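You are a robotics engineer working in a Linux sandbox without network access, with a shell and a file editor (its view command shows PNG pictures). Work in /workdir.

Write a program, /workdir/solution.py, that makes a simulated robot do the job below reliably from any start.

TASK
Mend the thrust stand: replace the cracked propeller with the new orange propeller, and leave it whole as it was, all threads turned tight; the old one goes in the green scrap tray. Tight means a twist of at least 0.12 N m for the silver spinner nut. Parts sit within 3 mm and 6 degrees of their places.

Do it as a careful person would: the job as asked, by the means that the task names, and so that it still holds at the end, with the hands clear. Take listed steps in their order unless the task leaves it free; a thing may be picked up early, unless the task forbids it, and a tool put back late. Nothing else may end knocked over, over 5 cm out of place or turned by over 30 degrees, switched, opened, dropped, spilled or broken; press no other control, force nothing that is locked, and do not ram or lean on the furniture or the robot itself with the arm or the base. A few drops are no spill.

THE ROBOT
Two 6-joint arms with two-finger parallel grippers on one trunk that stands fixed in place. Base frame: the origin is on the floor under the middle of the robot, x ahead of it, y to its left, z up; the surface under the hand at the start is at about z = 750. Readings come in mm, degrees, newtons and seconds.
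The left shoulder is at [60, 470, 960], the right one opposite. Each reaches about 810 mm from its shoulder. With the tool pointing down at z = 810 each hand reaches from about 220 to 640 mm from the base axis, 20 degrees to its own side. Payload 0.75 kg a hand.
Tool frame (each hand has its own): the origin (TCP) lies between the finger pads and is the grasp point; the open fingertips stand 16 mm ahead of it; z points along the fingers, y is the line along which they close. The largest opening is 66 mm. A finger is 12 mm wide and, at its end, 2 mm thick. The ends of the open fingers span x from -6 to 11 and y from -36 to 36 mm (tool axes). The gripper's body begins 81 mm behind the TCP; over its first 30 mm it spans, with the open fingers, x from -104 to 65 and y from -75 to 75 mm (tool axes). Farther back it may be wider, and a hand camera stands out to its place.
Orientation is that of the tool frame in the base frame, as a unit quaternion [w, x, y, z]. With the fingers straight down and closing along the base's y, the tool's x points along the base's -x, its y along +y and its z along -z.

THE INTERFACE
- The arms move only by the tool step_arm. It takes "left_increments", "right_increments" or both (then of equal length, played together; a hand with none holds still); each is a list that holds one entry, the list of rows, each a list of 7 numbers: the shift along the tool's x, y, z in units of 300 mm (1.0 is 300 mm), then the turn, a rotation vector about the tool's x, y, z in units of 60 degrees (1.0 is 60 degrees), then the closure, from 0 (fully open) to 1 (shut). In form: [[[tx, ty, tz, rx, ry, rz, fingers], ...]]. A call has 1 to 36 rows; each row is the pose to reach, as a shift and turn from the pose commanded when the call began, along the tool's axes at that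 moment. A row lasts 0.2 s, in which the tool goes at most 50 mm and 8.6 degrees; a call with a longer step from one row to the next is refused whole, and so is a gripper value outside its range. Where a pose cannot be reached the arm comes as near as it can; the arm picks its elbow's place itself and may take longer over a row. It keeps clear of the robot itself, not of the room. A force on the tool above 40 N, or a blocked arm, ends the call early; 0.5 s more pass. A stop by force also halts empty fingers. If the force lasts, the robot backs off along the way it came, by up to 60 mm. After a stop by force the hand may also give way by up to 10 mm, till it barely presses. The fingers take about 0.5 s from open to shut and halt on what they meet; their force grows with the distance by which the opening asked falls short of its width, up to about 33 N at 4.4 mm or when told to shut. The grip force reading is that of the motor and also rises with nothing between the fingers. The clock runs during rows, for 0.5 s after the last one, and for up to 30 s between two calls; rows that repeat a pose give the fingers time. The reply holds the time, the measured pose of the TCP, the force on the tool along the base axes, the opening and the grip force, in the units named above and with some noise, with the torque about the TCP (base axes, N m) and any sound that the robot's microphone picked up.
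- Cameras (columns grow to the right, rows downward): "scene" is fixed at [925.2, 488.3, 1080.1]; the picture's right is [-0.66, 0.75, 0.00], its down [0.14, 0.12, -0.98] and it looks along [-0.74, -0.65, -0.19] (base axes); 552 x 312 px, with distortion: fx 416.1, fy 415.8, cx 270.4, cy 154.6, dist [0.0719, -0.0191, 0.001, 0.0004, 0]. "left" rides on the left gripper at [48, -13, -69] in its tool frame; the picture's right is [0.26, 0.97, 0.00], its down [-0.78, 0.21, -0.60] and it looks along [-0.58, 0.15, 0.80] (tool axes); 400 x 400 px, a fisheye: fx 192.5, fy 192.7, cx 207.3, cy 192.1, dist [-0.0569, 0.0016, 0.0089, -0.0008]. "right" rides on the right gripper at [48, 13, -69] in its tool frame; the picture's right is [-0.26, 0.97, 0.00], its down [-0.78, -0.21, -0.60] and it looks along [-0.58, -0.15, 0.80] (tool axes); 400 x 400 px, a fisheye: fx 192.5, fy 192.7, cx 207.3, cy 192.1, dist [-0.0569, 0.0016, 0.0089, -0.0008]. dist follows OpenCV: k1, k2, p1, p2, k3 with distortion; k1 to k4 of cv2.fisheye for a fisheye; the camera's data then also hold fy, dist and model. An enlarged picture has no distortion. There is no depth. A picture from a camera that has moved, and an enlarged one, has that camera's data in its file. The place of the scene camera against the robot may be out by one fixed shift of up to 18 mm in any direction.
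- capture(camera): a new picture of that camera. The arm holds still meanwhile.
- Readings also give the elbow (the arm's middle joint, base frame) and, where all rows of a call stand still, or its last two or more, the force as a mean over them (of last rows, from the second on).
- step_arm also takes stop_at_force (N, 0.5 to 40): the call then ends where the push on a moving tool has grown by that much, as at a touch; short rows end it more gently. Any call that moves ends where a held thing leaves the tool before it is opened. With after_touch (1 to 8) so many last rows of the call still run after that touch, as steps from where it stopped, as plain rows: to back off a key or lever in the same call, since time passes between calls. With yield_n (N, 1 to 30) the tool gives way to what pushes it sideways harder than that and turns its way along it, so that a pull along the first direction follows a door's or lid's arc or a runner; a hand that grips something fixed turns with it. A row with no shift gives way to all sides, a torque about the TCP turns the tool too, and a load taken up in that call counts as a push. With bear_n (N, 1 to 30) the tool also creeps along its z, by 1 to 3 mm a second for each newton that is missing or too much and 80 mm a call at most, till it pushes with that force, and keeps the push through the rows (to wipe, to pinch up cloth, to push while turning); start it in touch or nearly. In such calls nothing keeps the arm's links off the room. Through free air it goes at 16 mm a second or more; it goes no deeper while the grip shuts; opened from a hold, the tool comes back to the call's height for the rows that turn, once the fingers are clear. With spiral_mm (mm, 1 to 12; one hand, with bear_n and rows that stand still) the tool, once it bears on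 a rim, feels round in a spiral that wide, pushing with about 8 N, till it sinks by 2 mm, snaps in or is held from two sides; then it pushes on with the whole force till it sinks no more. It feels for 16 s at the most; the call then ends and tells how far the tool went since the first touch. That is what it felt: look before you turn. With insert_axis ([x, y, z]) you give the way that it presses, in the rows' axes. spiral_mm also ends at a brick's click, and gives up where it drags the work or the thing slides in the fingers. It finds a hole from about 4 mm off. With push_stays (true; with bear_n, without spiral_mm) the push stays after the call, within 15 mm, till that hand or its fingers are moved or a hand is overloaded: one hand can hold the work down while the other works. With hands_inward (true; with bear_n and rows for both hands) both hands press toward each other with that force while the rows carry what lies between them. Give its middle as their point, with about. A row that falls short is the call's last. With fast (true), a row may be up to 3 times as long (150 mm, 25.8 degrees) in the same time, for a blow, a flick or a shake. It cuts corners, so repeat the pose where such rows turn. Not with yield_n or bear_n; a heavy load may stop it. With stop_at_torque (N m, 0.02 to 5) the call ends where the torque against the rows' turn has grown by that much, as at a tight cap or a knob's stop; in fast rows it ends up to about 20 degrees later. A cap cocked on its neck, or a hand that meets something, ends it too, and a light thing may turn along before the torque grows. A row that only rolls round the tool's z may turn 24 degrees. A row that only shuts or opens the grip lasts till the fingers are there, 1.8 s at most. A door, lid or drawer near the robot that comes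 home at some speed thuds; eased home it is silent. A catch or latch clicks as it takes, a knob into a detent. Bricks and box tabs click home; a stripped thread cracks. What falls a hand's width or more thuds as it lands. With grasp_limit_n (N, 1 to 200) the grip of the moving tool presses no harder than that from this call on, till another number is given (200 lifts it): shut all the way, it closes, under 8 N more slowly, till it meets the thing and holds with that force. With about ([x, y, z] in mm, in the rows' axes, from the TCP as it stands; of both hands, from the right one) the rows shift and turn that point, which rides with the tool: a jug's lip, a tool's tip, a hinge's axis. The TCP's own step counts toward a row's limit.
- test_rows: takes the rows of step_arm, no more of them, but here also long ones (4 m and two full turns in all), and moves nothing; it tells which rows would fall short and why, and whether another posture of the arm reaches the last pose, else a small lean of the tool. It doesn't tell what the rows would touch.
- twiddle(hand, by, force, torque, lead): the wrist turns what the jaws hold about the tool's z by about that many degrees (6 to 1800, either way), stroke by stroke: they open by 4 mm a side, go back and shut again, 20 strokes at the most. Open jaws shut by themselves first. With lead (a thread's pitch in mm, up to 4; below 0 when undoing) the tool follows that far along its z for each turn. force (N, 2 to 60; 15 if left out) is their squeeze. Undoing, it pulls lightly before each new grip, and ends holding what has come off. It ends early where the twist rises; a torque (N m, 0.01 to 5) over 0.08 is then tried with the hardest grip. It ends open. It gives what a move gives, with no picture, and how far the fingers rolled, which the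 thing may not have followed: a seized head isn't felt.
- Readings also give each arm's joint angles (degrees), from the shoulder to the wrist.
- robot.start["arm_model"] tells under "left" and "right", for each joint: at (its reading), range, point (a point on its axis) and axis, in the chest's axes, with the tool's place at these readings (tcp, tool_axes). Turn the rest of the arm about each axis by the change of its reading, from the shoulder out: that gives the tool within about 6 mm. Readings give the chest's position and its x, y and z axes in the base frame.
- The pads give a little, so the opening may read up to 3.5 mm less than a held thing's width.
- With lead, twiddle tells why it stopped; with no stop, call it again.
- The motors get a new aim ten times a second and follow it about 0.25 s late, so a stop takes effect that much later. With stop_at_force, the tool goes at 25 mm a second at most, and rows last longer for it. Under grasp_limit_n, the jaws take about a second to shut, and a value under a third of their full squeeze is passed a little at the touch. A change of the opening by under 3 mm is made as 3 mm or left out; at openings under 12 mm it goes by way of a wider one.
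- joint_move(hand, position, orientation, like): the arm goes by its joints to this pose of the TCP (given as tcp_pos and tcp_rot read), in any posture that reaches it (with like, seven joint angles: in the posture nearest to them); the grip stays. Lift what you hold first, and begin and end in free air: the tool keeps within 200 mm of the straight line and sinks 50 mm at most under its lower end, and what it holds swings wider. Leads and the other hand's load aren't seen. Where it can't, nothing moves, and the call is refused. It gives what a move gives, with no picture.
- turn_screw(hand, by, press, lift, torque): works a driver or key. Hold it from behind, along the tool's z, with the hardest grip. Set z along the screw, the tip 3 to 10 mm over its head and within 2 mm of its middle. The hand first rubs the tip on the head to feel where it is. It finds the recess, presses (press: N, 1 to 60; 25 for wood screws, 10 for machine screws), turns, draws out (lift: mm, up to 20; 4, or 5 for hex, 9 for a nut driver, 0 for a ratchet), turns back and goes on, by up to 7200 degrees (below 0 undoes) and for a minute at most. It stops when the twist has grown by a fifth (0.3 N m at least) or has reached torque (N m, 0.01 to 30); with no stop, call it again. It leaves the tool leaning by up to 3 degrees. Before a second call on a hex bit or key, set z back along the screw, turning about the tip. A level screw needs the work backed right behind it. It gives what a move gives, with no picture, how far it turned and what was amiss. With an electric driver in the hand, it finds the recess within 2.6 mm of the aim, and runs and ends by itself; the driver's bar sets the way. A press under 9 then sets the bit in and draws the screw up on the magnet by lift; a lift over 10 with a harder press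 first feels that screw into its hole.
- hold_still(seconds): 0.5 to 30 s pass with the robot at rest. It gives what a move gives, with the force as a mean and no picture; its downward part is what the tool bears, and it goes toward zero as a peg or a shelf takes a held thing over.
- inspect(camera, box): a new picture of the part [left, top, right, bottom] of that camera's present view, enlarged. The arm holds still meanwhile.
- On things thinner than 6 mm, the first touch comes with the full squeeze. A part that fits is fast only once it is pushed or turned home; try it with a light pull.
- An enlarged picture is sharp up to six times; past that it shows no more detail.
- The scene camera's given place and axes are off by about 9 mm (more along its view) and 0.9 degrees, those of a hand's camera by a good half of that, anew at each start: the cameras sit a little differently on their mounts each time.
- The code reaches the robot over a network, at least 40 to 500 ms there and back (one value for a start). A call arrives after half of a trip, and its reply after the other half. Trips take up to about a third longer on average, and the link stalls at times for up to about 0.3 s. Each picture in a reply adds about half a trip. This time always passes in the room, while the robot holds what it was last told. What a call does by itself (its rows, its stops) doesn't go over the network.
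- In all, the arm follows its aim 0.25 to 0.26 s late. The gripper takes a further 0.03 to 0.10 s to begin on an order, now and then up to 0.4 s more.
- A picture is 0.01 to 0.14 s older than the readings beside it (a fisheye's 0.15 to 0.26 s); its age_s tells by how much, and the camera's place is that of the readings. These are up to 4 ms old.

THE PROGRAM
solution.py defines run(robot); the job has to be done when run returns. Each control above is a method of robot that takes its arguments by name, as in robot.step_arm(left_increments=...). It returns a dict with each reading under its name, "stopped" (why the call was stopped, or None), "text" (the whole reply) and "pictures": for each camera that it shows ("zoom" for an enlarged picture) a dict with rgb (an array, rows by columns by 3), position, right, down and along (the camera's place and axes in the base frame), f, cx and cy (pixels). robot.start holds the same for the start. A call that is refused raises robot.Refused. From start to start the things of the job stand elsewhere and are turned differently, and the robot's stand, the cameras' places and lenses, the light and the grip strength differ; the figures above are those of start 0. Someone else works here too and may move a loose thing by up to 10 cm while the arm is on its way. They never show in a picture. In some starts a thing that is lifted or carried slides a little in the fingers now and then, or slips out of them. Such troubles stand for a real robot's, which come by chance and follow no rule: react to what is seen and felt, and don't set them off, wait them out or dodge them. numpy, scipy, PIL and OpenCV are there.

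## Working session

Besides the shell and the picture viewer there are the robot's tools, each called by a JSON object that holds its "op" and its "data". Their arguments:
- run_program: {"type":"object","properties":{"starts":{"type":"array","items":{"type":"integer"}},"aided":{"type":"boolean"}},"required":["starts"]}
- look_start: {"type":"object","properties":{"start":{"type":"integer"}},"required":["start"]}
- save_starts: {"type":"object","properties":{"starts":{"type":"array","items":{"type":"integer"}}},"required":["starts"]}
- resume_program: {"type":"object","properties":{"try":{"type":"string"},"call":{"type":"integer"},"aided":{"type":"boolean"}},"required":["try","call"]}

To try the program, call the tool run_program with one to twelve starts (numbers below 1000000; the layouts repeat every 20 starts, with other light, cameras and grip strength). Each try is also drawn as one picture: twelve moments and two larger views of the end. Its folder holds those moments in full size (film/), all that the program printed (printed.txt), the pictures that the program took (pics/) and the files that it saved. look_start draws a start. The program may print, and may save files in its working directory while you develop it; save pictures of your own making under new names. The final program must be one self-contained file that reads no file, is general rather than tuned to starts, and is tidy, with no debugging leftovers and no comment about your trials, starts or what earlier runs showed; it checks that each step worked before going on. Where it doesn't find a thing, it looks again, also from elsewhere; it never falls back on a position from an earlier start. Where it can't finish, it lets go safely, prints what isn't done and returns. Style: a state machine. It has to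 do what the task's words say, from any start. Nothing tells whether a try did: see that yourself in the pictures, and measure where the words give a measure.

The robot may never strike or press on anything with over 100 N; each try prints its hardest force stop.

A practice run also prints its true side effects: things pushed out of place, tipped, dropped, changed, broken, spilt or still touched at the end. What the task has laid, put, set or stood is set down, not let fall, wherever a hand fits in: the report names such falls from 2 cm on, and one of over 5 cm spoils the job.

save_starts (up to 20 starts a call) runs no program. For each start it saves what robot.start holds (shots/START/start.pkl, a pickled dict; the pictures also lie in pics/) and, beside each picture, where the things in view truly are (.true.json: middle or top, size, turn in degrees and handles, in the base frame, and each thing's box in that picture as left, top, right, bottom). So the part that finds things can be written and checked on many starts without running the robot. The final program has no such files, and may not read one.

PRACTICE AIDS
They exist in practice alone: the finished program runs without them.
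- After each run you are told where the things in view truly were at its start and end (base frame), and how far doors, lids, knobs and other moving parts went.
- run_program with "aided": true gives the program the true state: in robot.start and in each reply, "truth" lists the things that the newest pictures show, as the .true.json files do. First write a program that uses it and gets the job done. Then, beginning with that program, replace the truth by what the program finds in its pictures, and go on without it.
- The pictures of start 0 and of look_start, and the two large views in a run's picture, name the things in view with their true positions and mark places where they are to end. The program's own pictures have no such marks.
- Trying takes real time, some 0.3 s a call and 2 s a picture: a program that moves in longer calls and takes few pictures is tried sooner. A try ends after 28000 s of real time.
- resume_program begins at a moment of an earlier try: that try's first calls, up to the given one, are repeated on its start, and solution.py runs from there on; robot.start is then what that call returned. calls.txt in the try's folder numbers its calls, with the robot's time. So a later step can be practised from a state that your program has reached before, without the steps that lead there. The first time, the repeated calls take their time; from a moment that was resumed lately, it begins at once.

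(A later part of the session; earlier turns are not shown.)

```bash
cd /workdir && cat src/c_shapes.py src/c2_find.py
```

```text
# ---------------------------------------------------------------- the shapes of the things
# A part's frame lies in the middle of its underside. The stand's lies on the bench under
# the shaft, with the long side of its plate along y. A propeller's blades lie along its x.

BENCH_Z = 750.0
PLATE_HALF, PLATE_TOP = (55.0, 65.0), 19.6
SHAFT_RADIUS, SHAFT_TOP = 2.5, 111.0
SEAT = {"propeller": 85.0, "washer": 94.0, "nut": 103.0}
RADIUS = {"propeller": 9.0, "washer": 11.0, "nut": 11.9}
HEIGHT = {"propeller": 9.0, "washer": 9.0, "nut": 28.0}
BORE_RADIUS = 2.75
COLLAR_RADIUS, KNURL_FOOT, KNURL_TOP = 8.5, 3.0, 14.0
DOME = ((10.5, 14.0), (9.0, 20.0), (5.0, 26.0), (0.9, 28.0))
BLADE_SPAN = 89.0
PEG_SEAT = 18.0
TRUNK_FRONT = 150.0
TRAY_HALF, TRAY_RIM, TRAY_FLOOR = (105.0, 45.0), 22.0, 4.0
TIP_Z, TIP_X, TIP_HALF = 16.0, 2.55, 5.0
BODIES = {"propeller": [(9, 0, 9)], "washer": [(11, 0, 9)],
          "nut": [(11.9, KNURL_FOOT, KNURL_TOP), (10, KNURL_TOP, 19), (8.5, 19, 23), (6, 23, 27)]}


def finger_corners(opening, side, rise):
    """The corners of a finger's silhouette, up to some mm above its tip."""
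    outer = np.array([TIP_X + TIP_HALF, side * (opening / 2 + 1.66), TIP_Z])
    front = np.array([TIP_X + TIP_HALF, side * opening / 2, TIP_Z])
    back = np.array([TIP_X - TIP_HALF, side * opening / 2, TIP_Z])
    return (outer + rise * np.array([0.196, side * 0.436, -1]), outer, front, back,
            back + rise * np.array([-0.341, side * 0.091, -1]))


def fingers_outline(opening):
    edges = []
    for side in (-1, 1):
        outer_end, outer, front, back, back_end = finger_corners(opening, side, 23)
        edges += [line(outer, outer_end, (1, side / 2, 0.5), DARK, 14),
                  line(back, back_end, (-1, -side, 0), DARK, 14),
                  line(back + X / 2, front - X / 2, (0, -side, 0.3), DARK, 8)]
    return np.vstack(edges)


def fingers_screen(mount, opening):
    """Tells which points in the camera's frame have a finger before or just beside them."""
    hulls = []
    for side in (-1, 1):
        corners = apply(inverse(mount), finger_corners(opening, side, 62))
        hulls.append(cv2.convexHull((corners[:, :2] / corners[:, 2:]).astype(np.float32))[:, 0])

    def screen(points):
        flat = points[:, :2] / np.maximum(points[:, 2:], 1e-3)
        hidden = np.zeros(len(points), bool)
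        for hull in hulls:
            inward = unit(np.roll(hull, -1, 0) - hull)[:, ::-1] * (-1, 1)
            hidden |= (((flat[:, None] - hull) * inward).sum(-1) > -0.008).all(1)
        return hidden
    return screen


def behind_part(eye, points, kind, margin=0.0):
    """Which points are hidden by a part; all is in the part's frame."""
    hidden = behind_drums(eye, points, [(r + margin, foot, top) for r, foot, top in BODIES[kind]])
    if kind == "propeller":
        sight = eye - points
        crossing = np.abs(points + sight * (4.5 - points[:, 2:]) / sight[:, 2:])
        width = np.interp(crossing[:, 0], (7, 10, 30, 50, 89, 93), (0, 5, 11, 12, 7, 0))
        hidden |= (crossing[:, 1] < width) & (points[:, 2] < 4)
    return hidden


def part_screen(pose, kind):
    """Tells which points are hidden by a part at this pose; all is in the camera's frame."""
    to_part = inverse(pose)
    return lambda points: behind_part(to_part[:3, 3], apply(to_part, points), kind, 0.8)


def plate_outline(eye, mirrors=0.0):
    return slab(eye, PLATE_HALF, 3.0, PLATE_TOP, 1.6, BLUISH, mirrors)


def placed(pose, outline):
    """An outline carried into the frame in which its shape has this pose."""
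    rotation = pose[:3, :3].T
    return np.c_[apply(pose, outline[:, :3]), outline[:, 3:6] @ rotation, outline[:, 6:9] @ rotation, outline[:, 9:]]


def dome_outline(eye):
    """The silhouette of the nut's dome: it is that of the rings in its profile."""
    rings = np.vstack([circle(radius, z, ANY, 40) for radius, z in DOME])
    sight = turn(Z * heading(eye)) @ turn(Y * lean_of(unit(eye - KNURL_TOP * Z)))
    flat = apply(inverse(sight), rings[:, :3] - eye)
    corners = rings[cv2.convexHull((flat[:, :2] / flat[:, 2:]).astype(np.float32), returnPoints=False)[:, 0], :3]
    sides = np.roll(corners, -1, 0) - corners
    return np.vstack([line(corner, corner + side, corner - KNURL_TOP * Z, ANY, int(length(side) // 1.5) + 1)
                      for corner, side in zip(corners, sides)])


def nut_outline(eye):
    """The knurl's ribs show their crests at its sides, and their mean radius between them."""
    radius = RADIUS["nut"]
    knurl = np.vstack([drum(eye, radius, KNURL_FOOT, KNURL_TOP), arc(eye, radius, KNURL_TOP, True)])
    knurl[:, :2] *= 1 - 0.035 * (unit(knurl[:, :2]) @ unit(eye[:2]))[:, None] ** 2
    ends = np.vstack([dome_outline(eye), drum(eye, COLLAR_RADIUS, 0, KNURL_FOOT)])
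    return np.vstack([knurl[~behind_drums(eye, knurl[:, :3], BODIES["nut"][1:])],
                      ends[~behind_drums(eye, ends[:, :3], BODIES["nut"][:1])]])


def ring_outline(eye, kind="washer"):
    radius, height = RADIUS[kind], HEIGHT[kind]
    face = height if eye[2] > 0 else 0
    return np.vstack([drum(eye, radius, 0, height), arc(eye, radius, face, True), circle(BORE_RADIUS, face, ANY, 16)])


def hub_outline(eye):
    hub = ring_outline(eye, "propeller")
    return hub[(hub[:, 2] == HEIGHT["propeller"]) | (np.abs(hub[:, 1]) > 5)]


OUTLINES = {"nut": nut_outline, "washer": ring_outline, "propeller": hub_outline}


def stand_shape(stack):
    """The stand's shape with these parts on its shaft (kind: pose in the stand's frame)."""
    motor = [(18.85, 47.6, 52.1), (13.8, 58.1, 80.5), (8.0, 80.5, 85.0), (SHAFT_RADIUS, 85.0, SHAFT_TOP)]

    def shape(eye):
        edges = [plate_outline(eye, 0.35), arc(eye, 18.85, 52.1, False, np.negative(BLUE)),
                 arc(eye, 18.85, 47.6, True, np.negative(BLUE)), drum(eye, 13.8, 58.1, 80.5, DARK),
                 drum(eye, 8.0, 81.0, 85.0, np.negative(DARK), 32),
                 flanks(eye, SHAFT_RADIUS, 95.0, SHAFT_TOP - 1), arc(eye, SHAFT_RADIUS, SHAFT_TOP - 1, False, ANY, 16)]
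        edges += [placed(pose, OUTLINES[kind](apply(inverse(pose), eye))) for kind, pose in stack.items()
                  if kind != "nut"]
        outline = np.vstack(edges)
        hidden = behind_drums(eye, outline[:, :3], motor)
        for kind, pose in stack.items():
            hidden |= behind_part(apply(inverse(pose), eye), apply(inverse(pose), outline[:, :3]), kind)
        return outline[~hidden]
    return shape


# ---------------------------------------------------------------- finding things from afar
# A picture is laid flat on the level of a thing's top and searched for its plan by colour.
# Colours are logarithms, taken against the colour of the bench.

def orangeness(red, green, blue):
    return ramp(red - green, 0.13, 0.3) * ramp(green - blue, 0.05, 0.25)


def greenness(red, green, blue):
    return ramp(green - np.maximum(red, blue), 0.12, 0.3)


def slatiness(red, green, blue):
    return ramp(blue - red, 0.2, 0.36) * ramp(blue - green, 0.1, 0.2)


def blueness(red, green, blue):
    return ramp(blue - red, 0.25, 1.1)


def roughness(red, green, blue):
    """Fine detail that runs every way, as on the nut but not at a shadow's edge."""
    fine = cv2.GaussianBlur(green, (0, 0), 0.8) - cv2.GaussianBlur(green, (0, 0), 2.0)
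    slopes = np.gradient(fine)
    xx, xy, yy = (cv2.GaussianBlur(slopes[i] * slopes[j], (0, 0), 2.5) for i, j in ((0, 0), (0, 1), (1, 1)))
    weakest = np.sqrt(np.maximum(xx + yy - np.hypot(xx - yy, 2 * xy), 0) / 2)
    return ramp(weakest / np.median(weakest[weakest > 0]), 2, 6)


def box_plan(half):
    return lambda x, y: np.maximum(np.abs(x) - half[0], np.abs(y) - half[1])


def disc_plan(radius):
    return lambda x, y: np.hypot(x, y) - radius


def blades_plan(x, y):
    return np.maximum(np.abs(y) - np.interp(np.abs(x), (0, 14, 45, 89), (9, 5, 9, 4)), np.abs(x) - BLADE_SPAN)


def level_point(point):
    """The point on the bench under this one."""
    return np.array([point[0], point[1], BENCH_Z])


def square(radius, step):
    """The points of a level square, as rows by columns by 3."""
    steps = np.arange(-(radius // step), radius // step + 1) * step
    return np.stack(np.broadcast_arrays(steps[:, None], steps, 0.0), -1)


def lay_flat(view, points):
    """The picture's colours at a square of points, and which of the points it shows."""
    local = apply(inverse(view.pose), points)
    colours = view.sample(cv2.GaussianBlur(view.rgb, (0, 0), 0.7), view.project(local))
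    seen = view.shows(local.reshape(-1, 3)).reshape(points.shape[:2]) & (local[..., 2] > 0.42 * length(local))
    return np.moveaxis(np.log(colours + 8), -1, 0), seen


def coloured(view, points, colour):
    """How much each of a square of points has a colour, and which of the points the picture shows."""
    bench, seen = lay_flat(view, level_point(view.pose[:3, 3] + 50 * view.pose[:3, 2]) + square(200, 8.0))
    bench = bench[:, seen]
    white = np.median(bench[:, bench.sum(0) >= np.median(bench.sum(0))], axis=1)
    colours, seen = lay_flat(view, points)
    return (colour(*(colours - white[:, None, None])) * seen).astype(np.float32), seen


# For each kind of thing: its colour, its plan (how far a point lies outside it), its radius,
# the height at which that plan lies, and the score from which a match counts.
LOOKS = {"stand": (slatiness, box_plan(PLATE_HALF), 85, PLATE_TOP, 0.15),
         "tray": (greenness, box_plan(TRAY_HALF), 115, TRAY_RIM - 2, 0.3),
         "propeller": (orangeness, blades_plan, BLADE_SPAN, 4.5, 0.25),
         "washer": (blueness, disc_plan(11), 11, 7, 0.1),
         "nut": (roughness, disc_plan(12), 12, 12, 0.15)}


def match(view, kind, middle, radius, shunned=(), far=np.inf):
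    """The level pose, within radius of middle, in which a thing best fits the picture, and its score.

    shunned lists look-alikes, as (place, distance to keep from it). The search ends at x = far.
    """
    colour, plan, size, height, needed = LOOKS[kind]
    step, band = (3.0, 14.0) if size > 20 else (1.0, 6.0)
    points = middle + square(radius + size, step)
    image = coloured(view, points + height * Z, colour)[0]
    allowed = (length(points - middle) <= radius) & (points[..., 0] < far)
    for place, distance in shunned:
        allowed &= length(points[..., :2] - place[:2]) > distance
    best = (None, needed)
    for yaw in np.arange(-90, 90, 3 if size > 20 else 180):
        outside = plan(*np.moveaxis(apply(turn(Z * -yaw), square(size + band, step)), -1, 0)[:2])
        inner, outer = ramp(-outside, -step / 2, step / 2), (outside > step / 2) & (outside < band)
        kernel = (inner / inner.sum() - outer / outer.sum()).astype(np.float32)
        scores = cv2.filter2D(image, -1, kernel, borderType=cv2.BORDER_CONSTANT) * allowed
        if scores.max() > best[1]:
            best = (shift(*points.reshape(-1, 3)[scores.argmax()]) @ turn(Z * yaw), scores.max())
    note("match", kind, None if best[0] is None else untwist(best[0]), best[1])
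    return best


def along_blades(view, pose):
    """A propeller's pose, turned about its hub onto the blades in the picture."""
    points = square(BLADE_SPAN, 1.0)
    x, y = points[..., 0], points[..., 1]
    for _ in range(3):
        orange, seen = coloured(view, apply(pose, points + 4.5 * Z), orangeness)
        weights = orange * (seen[:, ::-1] & (np.abs(x) > 25) & (np.abs(y) < 0.2 * np.abs(x) + 12))
        pose = pose @ turn(Z * np.degrees((weights * x * y).sum() / max((weights * x * x).sum(), 1e5)))
    return pose


def clutter(view, point, radius=30):
    """The sharpest change of colour, per mm, on the bench round a point."""
    colours, seen = lay_flat(view, point + square(radius, 1.0))
    slopes = length(np.stack(np.gradient(colours, axis=(1, 2)), -1)).max(0)
    seen = cv2.erode(seen.astype(np.uint8), np.ones((7, 7), np.uint8)) > 0
    return np.percentile(slopes[seen], 99) if seen.mean() > 0.3 else 0.0
```

```bash
cd /workdir && cat src/d_arm.py src/e_bench.py
```

```text
# ---------------------------------------------------------------- an arm

DOWN = frame(np.diag([-1.0, 1.0, -1.0]))
FULL_OPENING = 66.0


class Chain:
    """An arm's kinematics, as its readings go."""

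    def __init__(self, start, side):
        model = start["arm_model"][side]
        self.used = [i for i, axis in enumerate(model["axis"]) if any(axis)]
        chest = from_axes(start["chest axes"], start["chest position"])
        self.zero = np.array(model["at"])[self.used]
        self.limits = np.array(model["range"])[self.used]
        self.points = apply(chest, model["point"])[self.used]
        self.axes = unit(np.array(model["axis"])[self.used]) @ chest[:3, :3].T
        self.tool = chest @ from_axes(model["tool_axes"], model["tcp"])
        shoulder, elbow, _, wrist = self.points[1:5]
        self.shoulder = shoulder
        self.stretch = length(elbow - shoulder) + length(wrist - elbow)
        self.wrist = apply(inverse(self.tool), wrist)

    def forward(self, angles):
        """The tool's pose, and how it shifts and turns for a degree at each joint."""
        turns = Rotation.from_rotvec(self.axes * (angles - self.zero)[:, None], degrees=True).as_matrix()
        pose, axes, points = np.eye(4), [], []
        for rotation, axis, point in zip(turns, self.axes, self.points):
            axes.append(pose[:3, :3] @ axis)
            points.append(apply(pose, point))
            pose = pose @ frame(rotation, point - rotation @ point)
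        pose = pose @ self.tool
        return pose, np.c_[np.radians(np.cross(axes, pose[:3, 3] - points)), axes].T

    def solve(self, goal, angles):
        """The joint angles that come nearest to a pose."""
        scale = np.array([1, 1, 1, 10, 10, 10])
        for _ in range(60):
            pose, slope = self.forward(angles)
            slope, miss = slope * scale[:, None], difference(goal, pose) * scale
            step = np.linalg.solve(slope.T @ slope + 0.01 * np.eye(6), slope.T @ miss)
            before, angles = angles, np.clip(angles + step * min(1, 15 / max(np.abs(step).max(), 1e-9)),
                                             *self.limits.T)
            if np.abs(angles - before).max() < 1e-3:
                break
        return angles


class Arm:
    """Moves one hand to true poses, and takes its pictures."""

    HALF_BAND = np.array([0.28, 0.8, 0.3, 0.2, 0.2, 0.3])
    ERROR_SIZE = np.array([0.6, 0.6, 0.6, 2.0, 2.0, 2.0, 5.0, 5.0, 5.0, 1.0])
    SHOULDER, WRIST = 1, [3, 4]

    def __init__(self, robot, side):
        self.robot, self.side = robot, side
        self.outward = 1 if side == "left" else -1
        self.chain = Chain(robot.start, side)
        self.read(robot.start)
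        pitch_axis = self.chain.forward(self.angles)[1][3:, self.SHOULDER]
        droop = np.clip(np.degrees(np.cross(self.reading[:3, 2], -Z) @ pitch_axis), -2, 2)
        self.slack = np.c_[droop * np.array([0, 0.5, 0.5, 0, 0, 0]), self.HALF_BAND]
        self.doubt = [np.diag([0.2, 0.25 * half]) ** 2 for half in self.HALF_BAND]
        self.aim = self.command(np.zeros(6))
        self.closure = 1 - self.opening / FULL_OPENING
        self.mount = inverse(self.reading) @ View(robot.start["pictures"][side]).pose
        self.errors = np.zeros(10)
        self.held = self.gripped = None
        self.oriented = False

    # What the readings mean

    def read(self, reply):
        w, *xyz = reply[self.side + "_tcp_rot"]
        self.reading = frame(Rotation.from_quat([*xyz, w]).as_matrix(), reply[self.side + "_tcp_pos"])
        self.angles = self.chain.solve(self.reading, np.array(reply[self.side + "_joint angles"])[self.chain.used])
        self.opening = reply[self.side + "_opening"]
        self.force = np.array(reply[self.side + "_force"])
        self.torque = reply[self.side + "_torque"] @ self.reading[:3, 2]
        return reply

    def corrected(self, reading, errors):
        """The true pose for a reading, if the joints and the arm's footing are off by these errors."""
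        angles = self.chain.solve(reading, self.angles)
        bent = self.chain.forward(angles + errors[:6])[0] @ inverse(self.chain.forward(angles)[0]) @ reading
        return displaced(bent, np.r_[errors[6:9], 0, 0, errors[9]])

    @property
    def pose(self):
        return self.corrected(self.reading, self.errors)

    def turns_to(self, goal):
        """How far each joint has to turn to bring the tool to a true pose."""
        reading = goal
        for _ in range(4):
            reading = displaced(reading, difference(goal, self.corrected(reading, self.errors)))
        return self.chain.solve(reading, self.angles) - self.angles

    def learn_errors(self, camera):
        """Change the errors as little as will explain this true pose of the camera."""
        for _ in range(3):
            miss, slope = jacobian(lambda e: difference(self.corrected(self.reading, e) @ self.mount, camera),
                                   self.errors)
            self.errors = self.errors - self.ERROR_SIZE * np.linalg.lstsq(slope * self.ERROR_SIZE, miss, rcond=None)[0]

    def reach_test(self):
        """A quick function that tells how much farther than a true pose the arm could reach."""
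        wrist, chain = self.chain.wrist, self.chain
        shoulder = chain.shoulder + apply(self.pose, wrist) - apply(self.reading, wrist)
        return lambda goal: chain.stretch - length(apply(goal, wrist) - shoulder)

    # Pictures

    def place_view(self, picture):
        view = View(picture)
        view.pose = self.pose @ self.mount
        view.screens = [fingers_screen(self.mount, self.opening)]
        if self.held:
            view.screens.append(part_screen(inverse(self.mount) @ self.held.pose, self.held.kind))
        return view

    def look(self, points=None, margin=8):
        """A new picture: the whole view, or enlarged to just hold these points."""
        if points is None:
            return self.place_view(self.robot.capture(camera=self.side)["pictures"][self.side])
        whole = View(self.robot.start["pictures"][self.side])
        pixels = whole.project(apply(inverse(self.pose @ self.mount), points))
        half = np.clip(np.ptp(pixels, axis=0).max() / 2 + margin, 34, 110)
        middle = np.clip((pixels.min(0) + pixels.max(0)) / 2, half + 1, whole.size - half - 1)
        box = [int(round(v)) for v in (*(middle - half), *(middle + half))]
        return self.place_view(self.robot.inspect(camera=self.side, box=box)["pictures"]["zoom"])

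    def calibrate(self):
        """Find how the camera sits on the hand, from the open fingers in its picture."""
        outline = fingers_outline(self.opening)
        view = self.look(apply(self.pose, outline[:, :3] * (1, 0.8, 0) + TIP_Z * Z), 32)
        view.screens = []
        given = inverse(self.mount)
        rough = search(view, [shift(z=z) @ given for z in range(-14, 15, 2)], lambda eye: outline, 54, 3)
        pose, share, count = fit(view, rough, lambda eye: outline, (8, 8, 8, 0.3, 0.3, 0.3))
        note("calibrate", self.side, share, count, untwist(self.mount) - untwist(inverse(pose)))
        if share < 0.8 or count < 40:
            return False
        self.mount = inverse(pose)
        return True

    # Motion
    # A joint only moves once its command leads it by its sag plus half its dead band.
    # These two, the joint's slack, are learnt whenever the hand moves freely.

    def command(self, turns, share=1.0):
        """The pose to command for a share of these turns of the joints. Joints that needn't turn rest mid-band."""
        sag, half_band = self.slack.T
        lead = sag + half_band * np.sign(turns) * ramp(np.abs(turns), 0.02, 0.06)
        return self.chain.forward(self.angles + share * turns + lead)[0]

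    def learn_slack(self, turned):
        leads = self.chain.solve(self.aim, self.angles) - self.angles
        for slack, doubt, lead, turned_by in zip(self.slack, self.doubt, leads, turned):
            doubt[0, 0] += 0.02 ** 2 + (0.015 * length(turned[1:3])) ** 2
            if abs(turned_by) > 0.25 or abs(lead - slack[0]) > slack[1] + 0.05:
                row = np.array([1, np.sign(turned_by if abs(turned_by) > 0.25 else lead - slack[0])])
                gain = doubt @ row / (row @ doubt @ row + 0.15 ** 2)
                slack += gain * (lead - row @ slack)
                doubt -= np.outer(gain, row @ doubt)

    def play(self, aims, **options):
        """Send the commanded pose through these aims, one to a row. Tells why it stopped, if it did."""
        steps = np.array([untwist(inverse(self.aim) @ aim) for aim in aims])
        steps[:, 5] = np.unwrap(steps[:, 5], period=360)
        rows = [[*(step / (300, 300, 300, 60, 60, 60)).tolist(), float(self.closure)] for step in steps]
        reply = self.read(self.robot.step_arm(**{self.side + "_increments": [rows]}, **options))
        self.aim = self.command(np.zeros(6)) if reply["stopped"] or "out of reach" in reply["text"] else aims[-1]
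        return reply["stopped"]

    def steer(self, turns, pace=30.0, free=True):
        """Take up the slack, and go straight to where these turns of the joints lead, by pace mm a row."""
        before, begin, end = self.angles, self.command(turns, 0), self.command(turns)
        way = difference(end, begin)
        count = int(max(length(way[:3]) / pace, length(way[3:]) / 7.5)) + 1
        aims = [displaced(begin, way * k / count) for k in range(count + 1)] + [end]
        for first in range(0, len(aims), 36):
            stopped = self.play(aims[first:first + 36])
            if stopped:
                raise Mishap(f"the {self.side} arm was stopped: {stopped}")
        if free:
            self.learn_slack(self.angles - before)

    def move(self, goal, pace=30.0):
        self.steer(self.turns_to(goal), pace)

    def relax(self):
        """Stop pushing on what the hand touches."""
        self.steer(np.zeros(6), free=False)

    def miss(self, goal):
        """The way from the fingertips to where they would be at this pose."""
        return difference(goal @ shift(z=TIP_Z), self.pose @ shift(z=TIP_Z))

    def tip_slope(self):
        """How the fingertips shift for a degree at each joint."""
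        pose, slope = self.chain.forward(self.angles)
        return slope[:3] + np.radians(np.cross(slope[3:].T, TIP_Z * pose[:3, 2])).T

    def settle(self, goal, sideways=0.7, upright=1.0, hover=0.0):
        """Bring the fingertips to their place, or to where the shoulder alone will lower them onto it.

        Each joint that moves adds to the scatter, so the last corrections are left to shoulder and wrist.
        """
        for _ in range(25):
            miss, slope, turns = self.miss(goal), self.tip_slope(), np.zeros(6)
            joints = [self.SHOULDER, *self.WRIST]
            turns[joints] = np.linalg.solve(slope[:, joints], miss[:3])
            aside, high = length(slope[:, self.WRIST] @ turns[self.WRIST]), -miss[2] - hover
            note("  settle", miss, aside, high)
            if aside > 3.5 or abs(high) > 6 or length(miss[3:]) > 1.6:
                self.move(shift(z=hover) @ goal, 10.0)
            elif aside > sideways or abs(high) > upright:
                turns[self.SHOULDER] = -high / slope[2, self.SHOULDER] * (abs(high) > upright)
                turns[self.WRIST] *= aside > sideways
                self.steer(turns)
            else:
                return
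        raise Mishap(f"the {self.side} hand does not come to rest in its place")

    def slide(self, rise, step=2.5, force=8.0, swing=False):
        """Go up or down in small steps: straight, or by a swing of the shoulder. Tells whether nothing was met."""
        start, sign, asked, gone = self.pose, np.sign(rise), 0.0, 0.0
        while gone < abs(rise) - step / 2:
            asked += step
            if swing:
                turns = np.eye(6)[self.SHOULDER] * sign * (asked - gone) / self.tip_slope()[2, self.SHOULDER]
            else:
                turns = self.turns_to(shift(z=sign * asked) @ start)
            self.steer(turns, free=False)
            gone = -sign * self.miss(start)[2]
            note("  slide", asked, gone, self.miss(start)[:2], self.force)
            if asked - gone > (3.5 if -sign * self.force[2] > force else 14):
                self.relax()
                return False
        return True

    def roll_room(self, sign):
        """How far the wrist can still roll that way about the tool's z."""
        sense = np.sign(self.chain.axes[-1] @ self.chain.tool[:3, 2])
        return self.chain.limits[-1, 1] - 10 - sign * sense * self.angles[-1]

    def roll(self, by, pace=22.0, **options):
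        """Roll about the tool's z, by pace degrees a row. Tells how far it went."""
        count, room = int(abs(by) / pace) + 1, self.roll_room(1)
        self.play([self.aim @ turn(Z * by * k / count) for k in (*range(1, count + 1), count)], **options)
        return room - self.roll_room(1)

    def set_fingers(self, opening):
        self.closure = float(np.clip(1 - opening / FULL_OPENING, 0, 1))
        self.play([self.command(np.zeros(6))] * 3)

    def grips(self, kind):
        """Whether the fingers are shut on something as wide as this kind of part."""
        return self.closure == 1 and abs(self.opening - 2 * RADIUS[kind] + 1.5) < 4



# ---------------------------------------------------------------- what is where

class Part:
    """A part, its place (stand, peg, bench, tray or hand) and its pose.

    On the stand and in a hand the pose is in their frame, elsewhere in the base frame.
    """

    def __init__(self, name, kind, place, pose):
        self.name, self.kind, self.place, self.pose = name, kind, place, pose


def level(pose, z):
    """The upright pose at this height that has the same place and heading."""
    return shift(pose[0, 3], pose[1, 3], z) @ turn(Z * heading(pose[:3, 0]))


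def lies_in_tray(tray, propeller):
    tips = apply(inverse(tray) @ propeller, [-BLADE_SPAN * X, BLADE_SPAN * X])
    return (np.abs(tips[:, :2]) < np.add(TRAY_HALF, (2, -4))).all() and tips[:, 2].max() < TRAY_FLOOR + 10


def box_corners(pose, half, top):
    return apply(pose, [(x * half[0], y * half[1], z) for x in (-1, 1) for y in (-1, 1) for z in (0, top)])


def distances(pose):
    """A pose in the camera's frame, and the same somewhat nearer and farther."""
    return [shift(*pose[:3, 3] * share) @ pose for share in (-0.08, -0.04, 0, 0.04, 0.08)]


def footprint(part):
    return (BLADE_SPAN, 11) if part.kind == "propeller" else (12, 12)


class Bench:
    """Keeps track of the things by the hand cameras."""

    def __init__(self):
        self.stand = self.tray = self.peg = None
        self.nut = Part("spinner nut", "nut", "stand", shift(z=SEAT["nut"]))
        self.washer = Part("thrust washer", "washer", "stand", shift(z=SEAT["washer"]))
        self.old = Part("cracked propeller", "propeller", "stand", None)
        self.new = Part("new propeller", "propeller", "peg", None)
        self.parts = (self.nut, self.washer, self.old, self.new)
        self.cluttered = []

    def pose_of(self, part):
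        return self.stand @ part.pose if part.place == "stand" else part.pose

    def obstacles(self, but):
        """The things that a hand has to keep clear of, as boxes (pose, half sizes, height)."""
        boxes = [(self.stand, PLATE_HALF, PLATE_TOP), (self.stand, (20, 50), 82), (self.stand, (12, 12), 135),
                 (self.peg, (35, 25), PEG_SEAT - 3), (shift(z=BENCH_Z), (TRUNK_FRONT, 900), 150)]
        for side in (-1, 1):
            boxes += [(self.tray @ shift(x=side * TRAY_HALF[0]), (3, TRAY_HALF[1]), TRAY_RIM),
                      (self.tray @ shift(y=side * TRAY_HALF[1]), (TRAY_HALF[0], 3), TRAY_RIM)]
        boxes += [(self.pose_of(part), footprint(part), HEIGHT[part.kind]) for part in self.parts
                  if part is not but and part.place != "hand"]
        return boxes + [(shift(*point), (15, 15), 30) for point in self.cluttered]

    def see_stand(self, arm):
        """Fit the stand to a picture. Its tilt and height correct the arm; the rest places the stand."""
        shape = stand_shape({part.kind: part.pose for part in self.parts if part.place == "stand"})
        points = np.vstack([box_corners(self.stand, PLATE_HALF, PLATE_TOP), apply(self.stand, [Z * 130])])
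        for roughly in (False, True) if arm.oriented else (True,):
            view = arm.look(points, 25 if roughly else 8)
            expected = inverse(view.pose) @ self.stand
            if roughly:
                poses = [pose @ turn(Z * yaw) for pose in distances(expected) for yaw in (-6, -3, 0, 3, 6)]
                pose = search(view, poses, plate_outline, 60, 3)
                pose = fit(view, pose, plate_outline, (10, 10, 10, 5, 5, 5), (8, 6, 4, 3))[0]
                tilts = [shift(z=PLATE_TOP) @ turn((*tilt, 0)) @ shift(z=-PLATE_TOP) for tilt in grid(4, 0.4)]
                pose = pick(view, pose, tilts, shape, 1.5)
                pose, share, count = fit(view, pose, shape, (10, 10, 10, 5, 5, 5), (4, 3, 2, 2))
            else:
                pose = search(view, [expected @ turn(Z * yaw) for yaw in (-3, 0, 3)], shape, 24, 2)
                pose, share, count = fit(view, pose, shape, (10, 10, 3, 1, 1, 5), (6, 4, 3, 2, 2))
            seen = view.pose @ pose
            stand = level(seen @ shift(z=SHAFT_TOP), BENCH_Z)
            note("see_stand", arm.side, roughly, share, count, "tilt", turn_of(seen)[:2], "z", seen[2, 3], "moved", difference(stand, self.stand)[[0, 1, 5]])
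            if share > 0.6 and count > 50 and lean_of(seen[:3, 2]) < (3 if arm.oriented else 10):
                arm.learn_errors(stand @ inverse(pose))
                self.stand, arm.oriented = stand, True
                return True
        return False

    def fit_part(self, view, part, pose, radius, tilt):
        """A part's pose (base frame), fitted within radius mm of this one; None if it isn't there."""
        expected, shape = inverse(view.pose) @ pose, OUTLINES[part.kind]
        pixels = radius * view.focal[0] / length(expected[:3, 3])
        rough = search(view, distances(expected), shape, max(pixels, 8), max(pixels / 20, 2))
        fitted, share, count = fit(view, rough, shape, (10, 10, 10, tilt, tilt, 0.01), (8, 6, 4, 3, 3))
        note("fit_part", part.name, part.place, share, count, untwist(inverse(expected) @ fitted))
        return view.pose @ fitted if share > 0.5 and count > 25 else None

    def see_part(self, arm, part, radius):
        """Fit a part that stands near its known place. Off the stand, a small miss in height corrects the arm."""
        pose = self.pose_of(part)
        view = arm.look(box_corners(pose, (10 + radius, 10 + radius), HEIGHT[part.kind]), 2)
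        seen = self.fit_part(view, part, pose, radius, 0.5)
        if seen is None:
            return None
        if part.kind == "propeller":
            seen = along_blades(arm.look(), seen)
        if part.place != "stand":
            z = pose[2, 3] if abs(seen[2, 3] - pose[2, 3]) < 9 else seen[2, 3]
            arm.learn_errors(shift(z=z - seen[2, 3]) @ view.pose)
            part.pose = level(seen, z)
        return seen

    def see_held(self, arm):
        """Fit the part in the fingers; it is expected to lean as it did when they shut on it."""
        part = arm.held
        if not arm.grips(part.kind):
            return False
        expected = arm.pose @ frame(arm.gripped[:3, :3], part.pose[:3, 3])
        view = arm.look(box_corners(expected, (16, 16), HEIGHT[part.kind]), 2)
        view.screens = view.screens[:1]
        seen = self.fit_part(view, part, expected, 8, 1.5)
        if seen is None:
            return False
        if part.kind == "propeller":
            whole = arm.look()
            whole.screens = whole.screens[:1]
            seen = along_blades(whole, seen)
        part.pose = inverse(arm.pose) @ seen
        note("held", part.pose[:3, 3], "slid", untwist(inverse(arm.gripped) @ part.pose))
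        return True


# ---------------------------------------------------------------- how to hold a hand

TRAVEL_Z = BENCH_Z + 150
PART_OPENING = 44.0
LEANS = (0, 5, 10, 15, 20, 25, 30, 35, 40)
HAND = np.array([corner for side in (-1, 1) for rise in (0, 20, 45, 70)
                 for corner in (finger_corners(PART_OPENING, side, rise)[k] for k in (0, 4))]
                + [(x, y, -81) for x in np.linspace(-104, 65, 7) for y in np.linspace(-75, 75, 7)]
                + [(x, y, -52) for x in (30, 70) for y in (-35, 0, 35)])


def pointing(bearing, lean):
    """Fingers down, with the camera's side of the hand toward a bearing and the hand leaning that way."""
    return turn(Z * (bearing - 180)) @ DOWN @ turn(Y * -lean)


def grasp(kind, bearing, lean=0):
    """The hand's pose in a part's frame when the ends of its fingers hold the part; the nut lies on the roll axis."""
    height, off_axis = (6.0, 0.0) if kind == "nut" else (4.8, TIP_X)
    return shift(z=height + 4 * np.sin(np.radians(lean))) @ pointing(bearing, lean) @ shift(-off_axis, 0, 3 - TIP_Z)


def shoulder_bearing(arm, point):
    return heading(arm.chain.shoulder - point)


def clearance(points, boxes):
    nearest = np.inf
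    for pose, half, top in boxes:
        local = apply(inverse(pose), points)
        outside = np.c_[np.abs(local[:, :2]) - half, local[:, 2] - top]
        nearest = min(nearest, length(np.maximum(outside, 0)).min())
    return nearest


def easiest(arm, hands, boxes):
    """The cost and the index of the best of several poses for a hand, by wrist, reach and room."""
    spare, costs = arm.reach_test(), []
    for hand in hands:
        roll = abs(wrapped(heading(hand[:3, 0]) - shoulder_bearing(arm, hand[:3, 3])))
        reach = spare(shift(z=40) @ hand)
        room = clearance(apply(hand, HAND), boxes) if roll < 100 and reach > 6 else 0
        costs.append(roll / 10 + max(20 - reach, 0) + 2 * max(25 - room, 0) if room > 2 else np.inf)
    return min(costs), int(np.argmin(costs))


def within_reach(arm, pose):
    """The pose, drawn toward the shoulder as far as the arm needs."""
    spare, toward = arm.reach_test(), turn(Z * shoulder_bearing(arm, pose[:3, 3]))[:3, 0]
    while spare(pose) < 4:
        pose = shift(*toward) @ pose
    return pose


def viewpoint(arm, point, distance):
    """The most upright pose in which the hand's camera is that far over a point, clear of the fingers."""
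    spare, bearing = arm.reach_test(), shoulder_bearing(arm, point)
    for lean in LEANS:
        pose = shift(*point) @ pointing(bearing, lean) @ shift(*(-arm.mount[:3, 3] - distance * Z + 0.1 * distance * X))
        if spare(pose) > 10:
            break
    return within_reach(arm, pose)


def raised(arm, pose):
    """The pose, lifted till the fingers pass over all that is on the stand."""
    return within_reach(arm, shift(z=TRAVEL_Z + TIP_Z - pose[2, 3]) @ pose)
```

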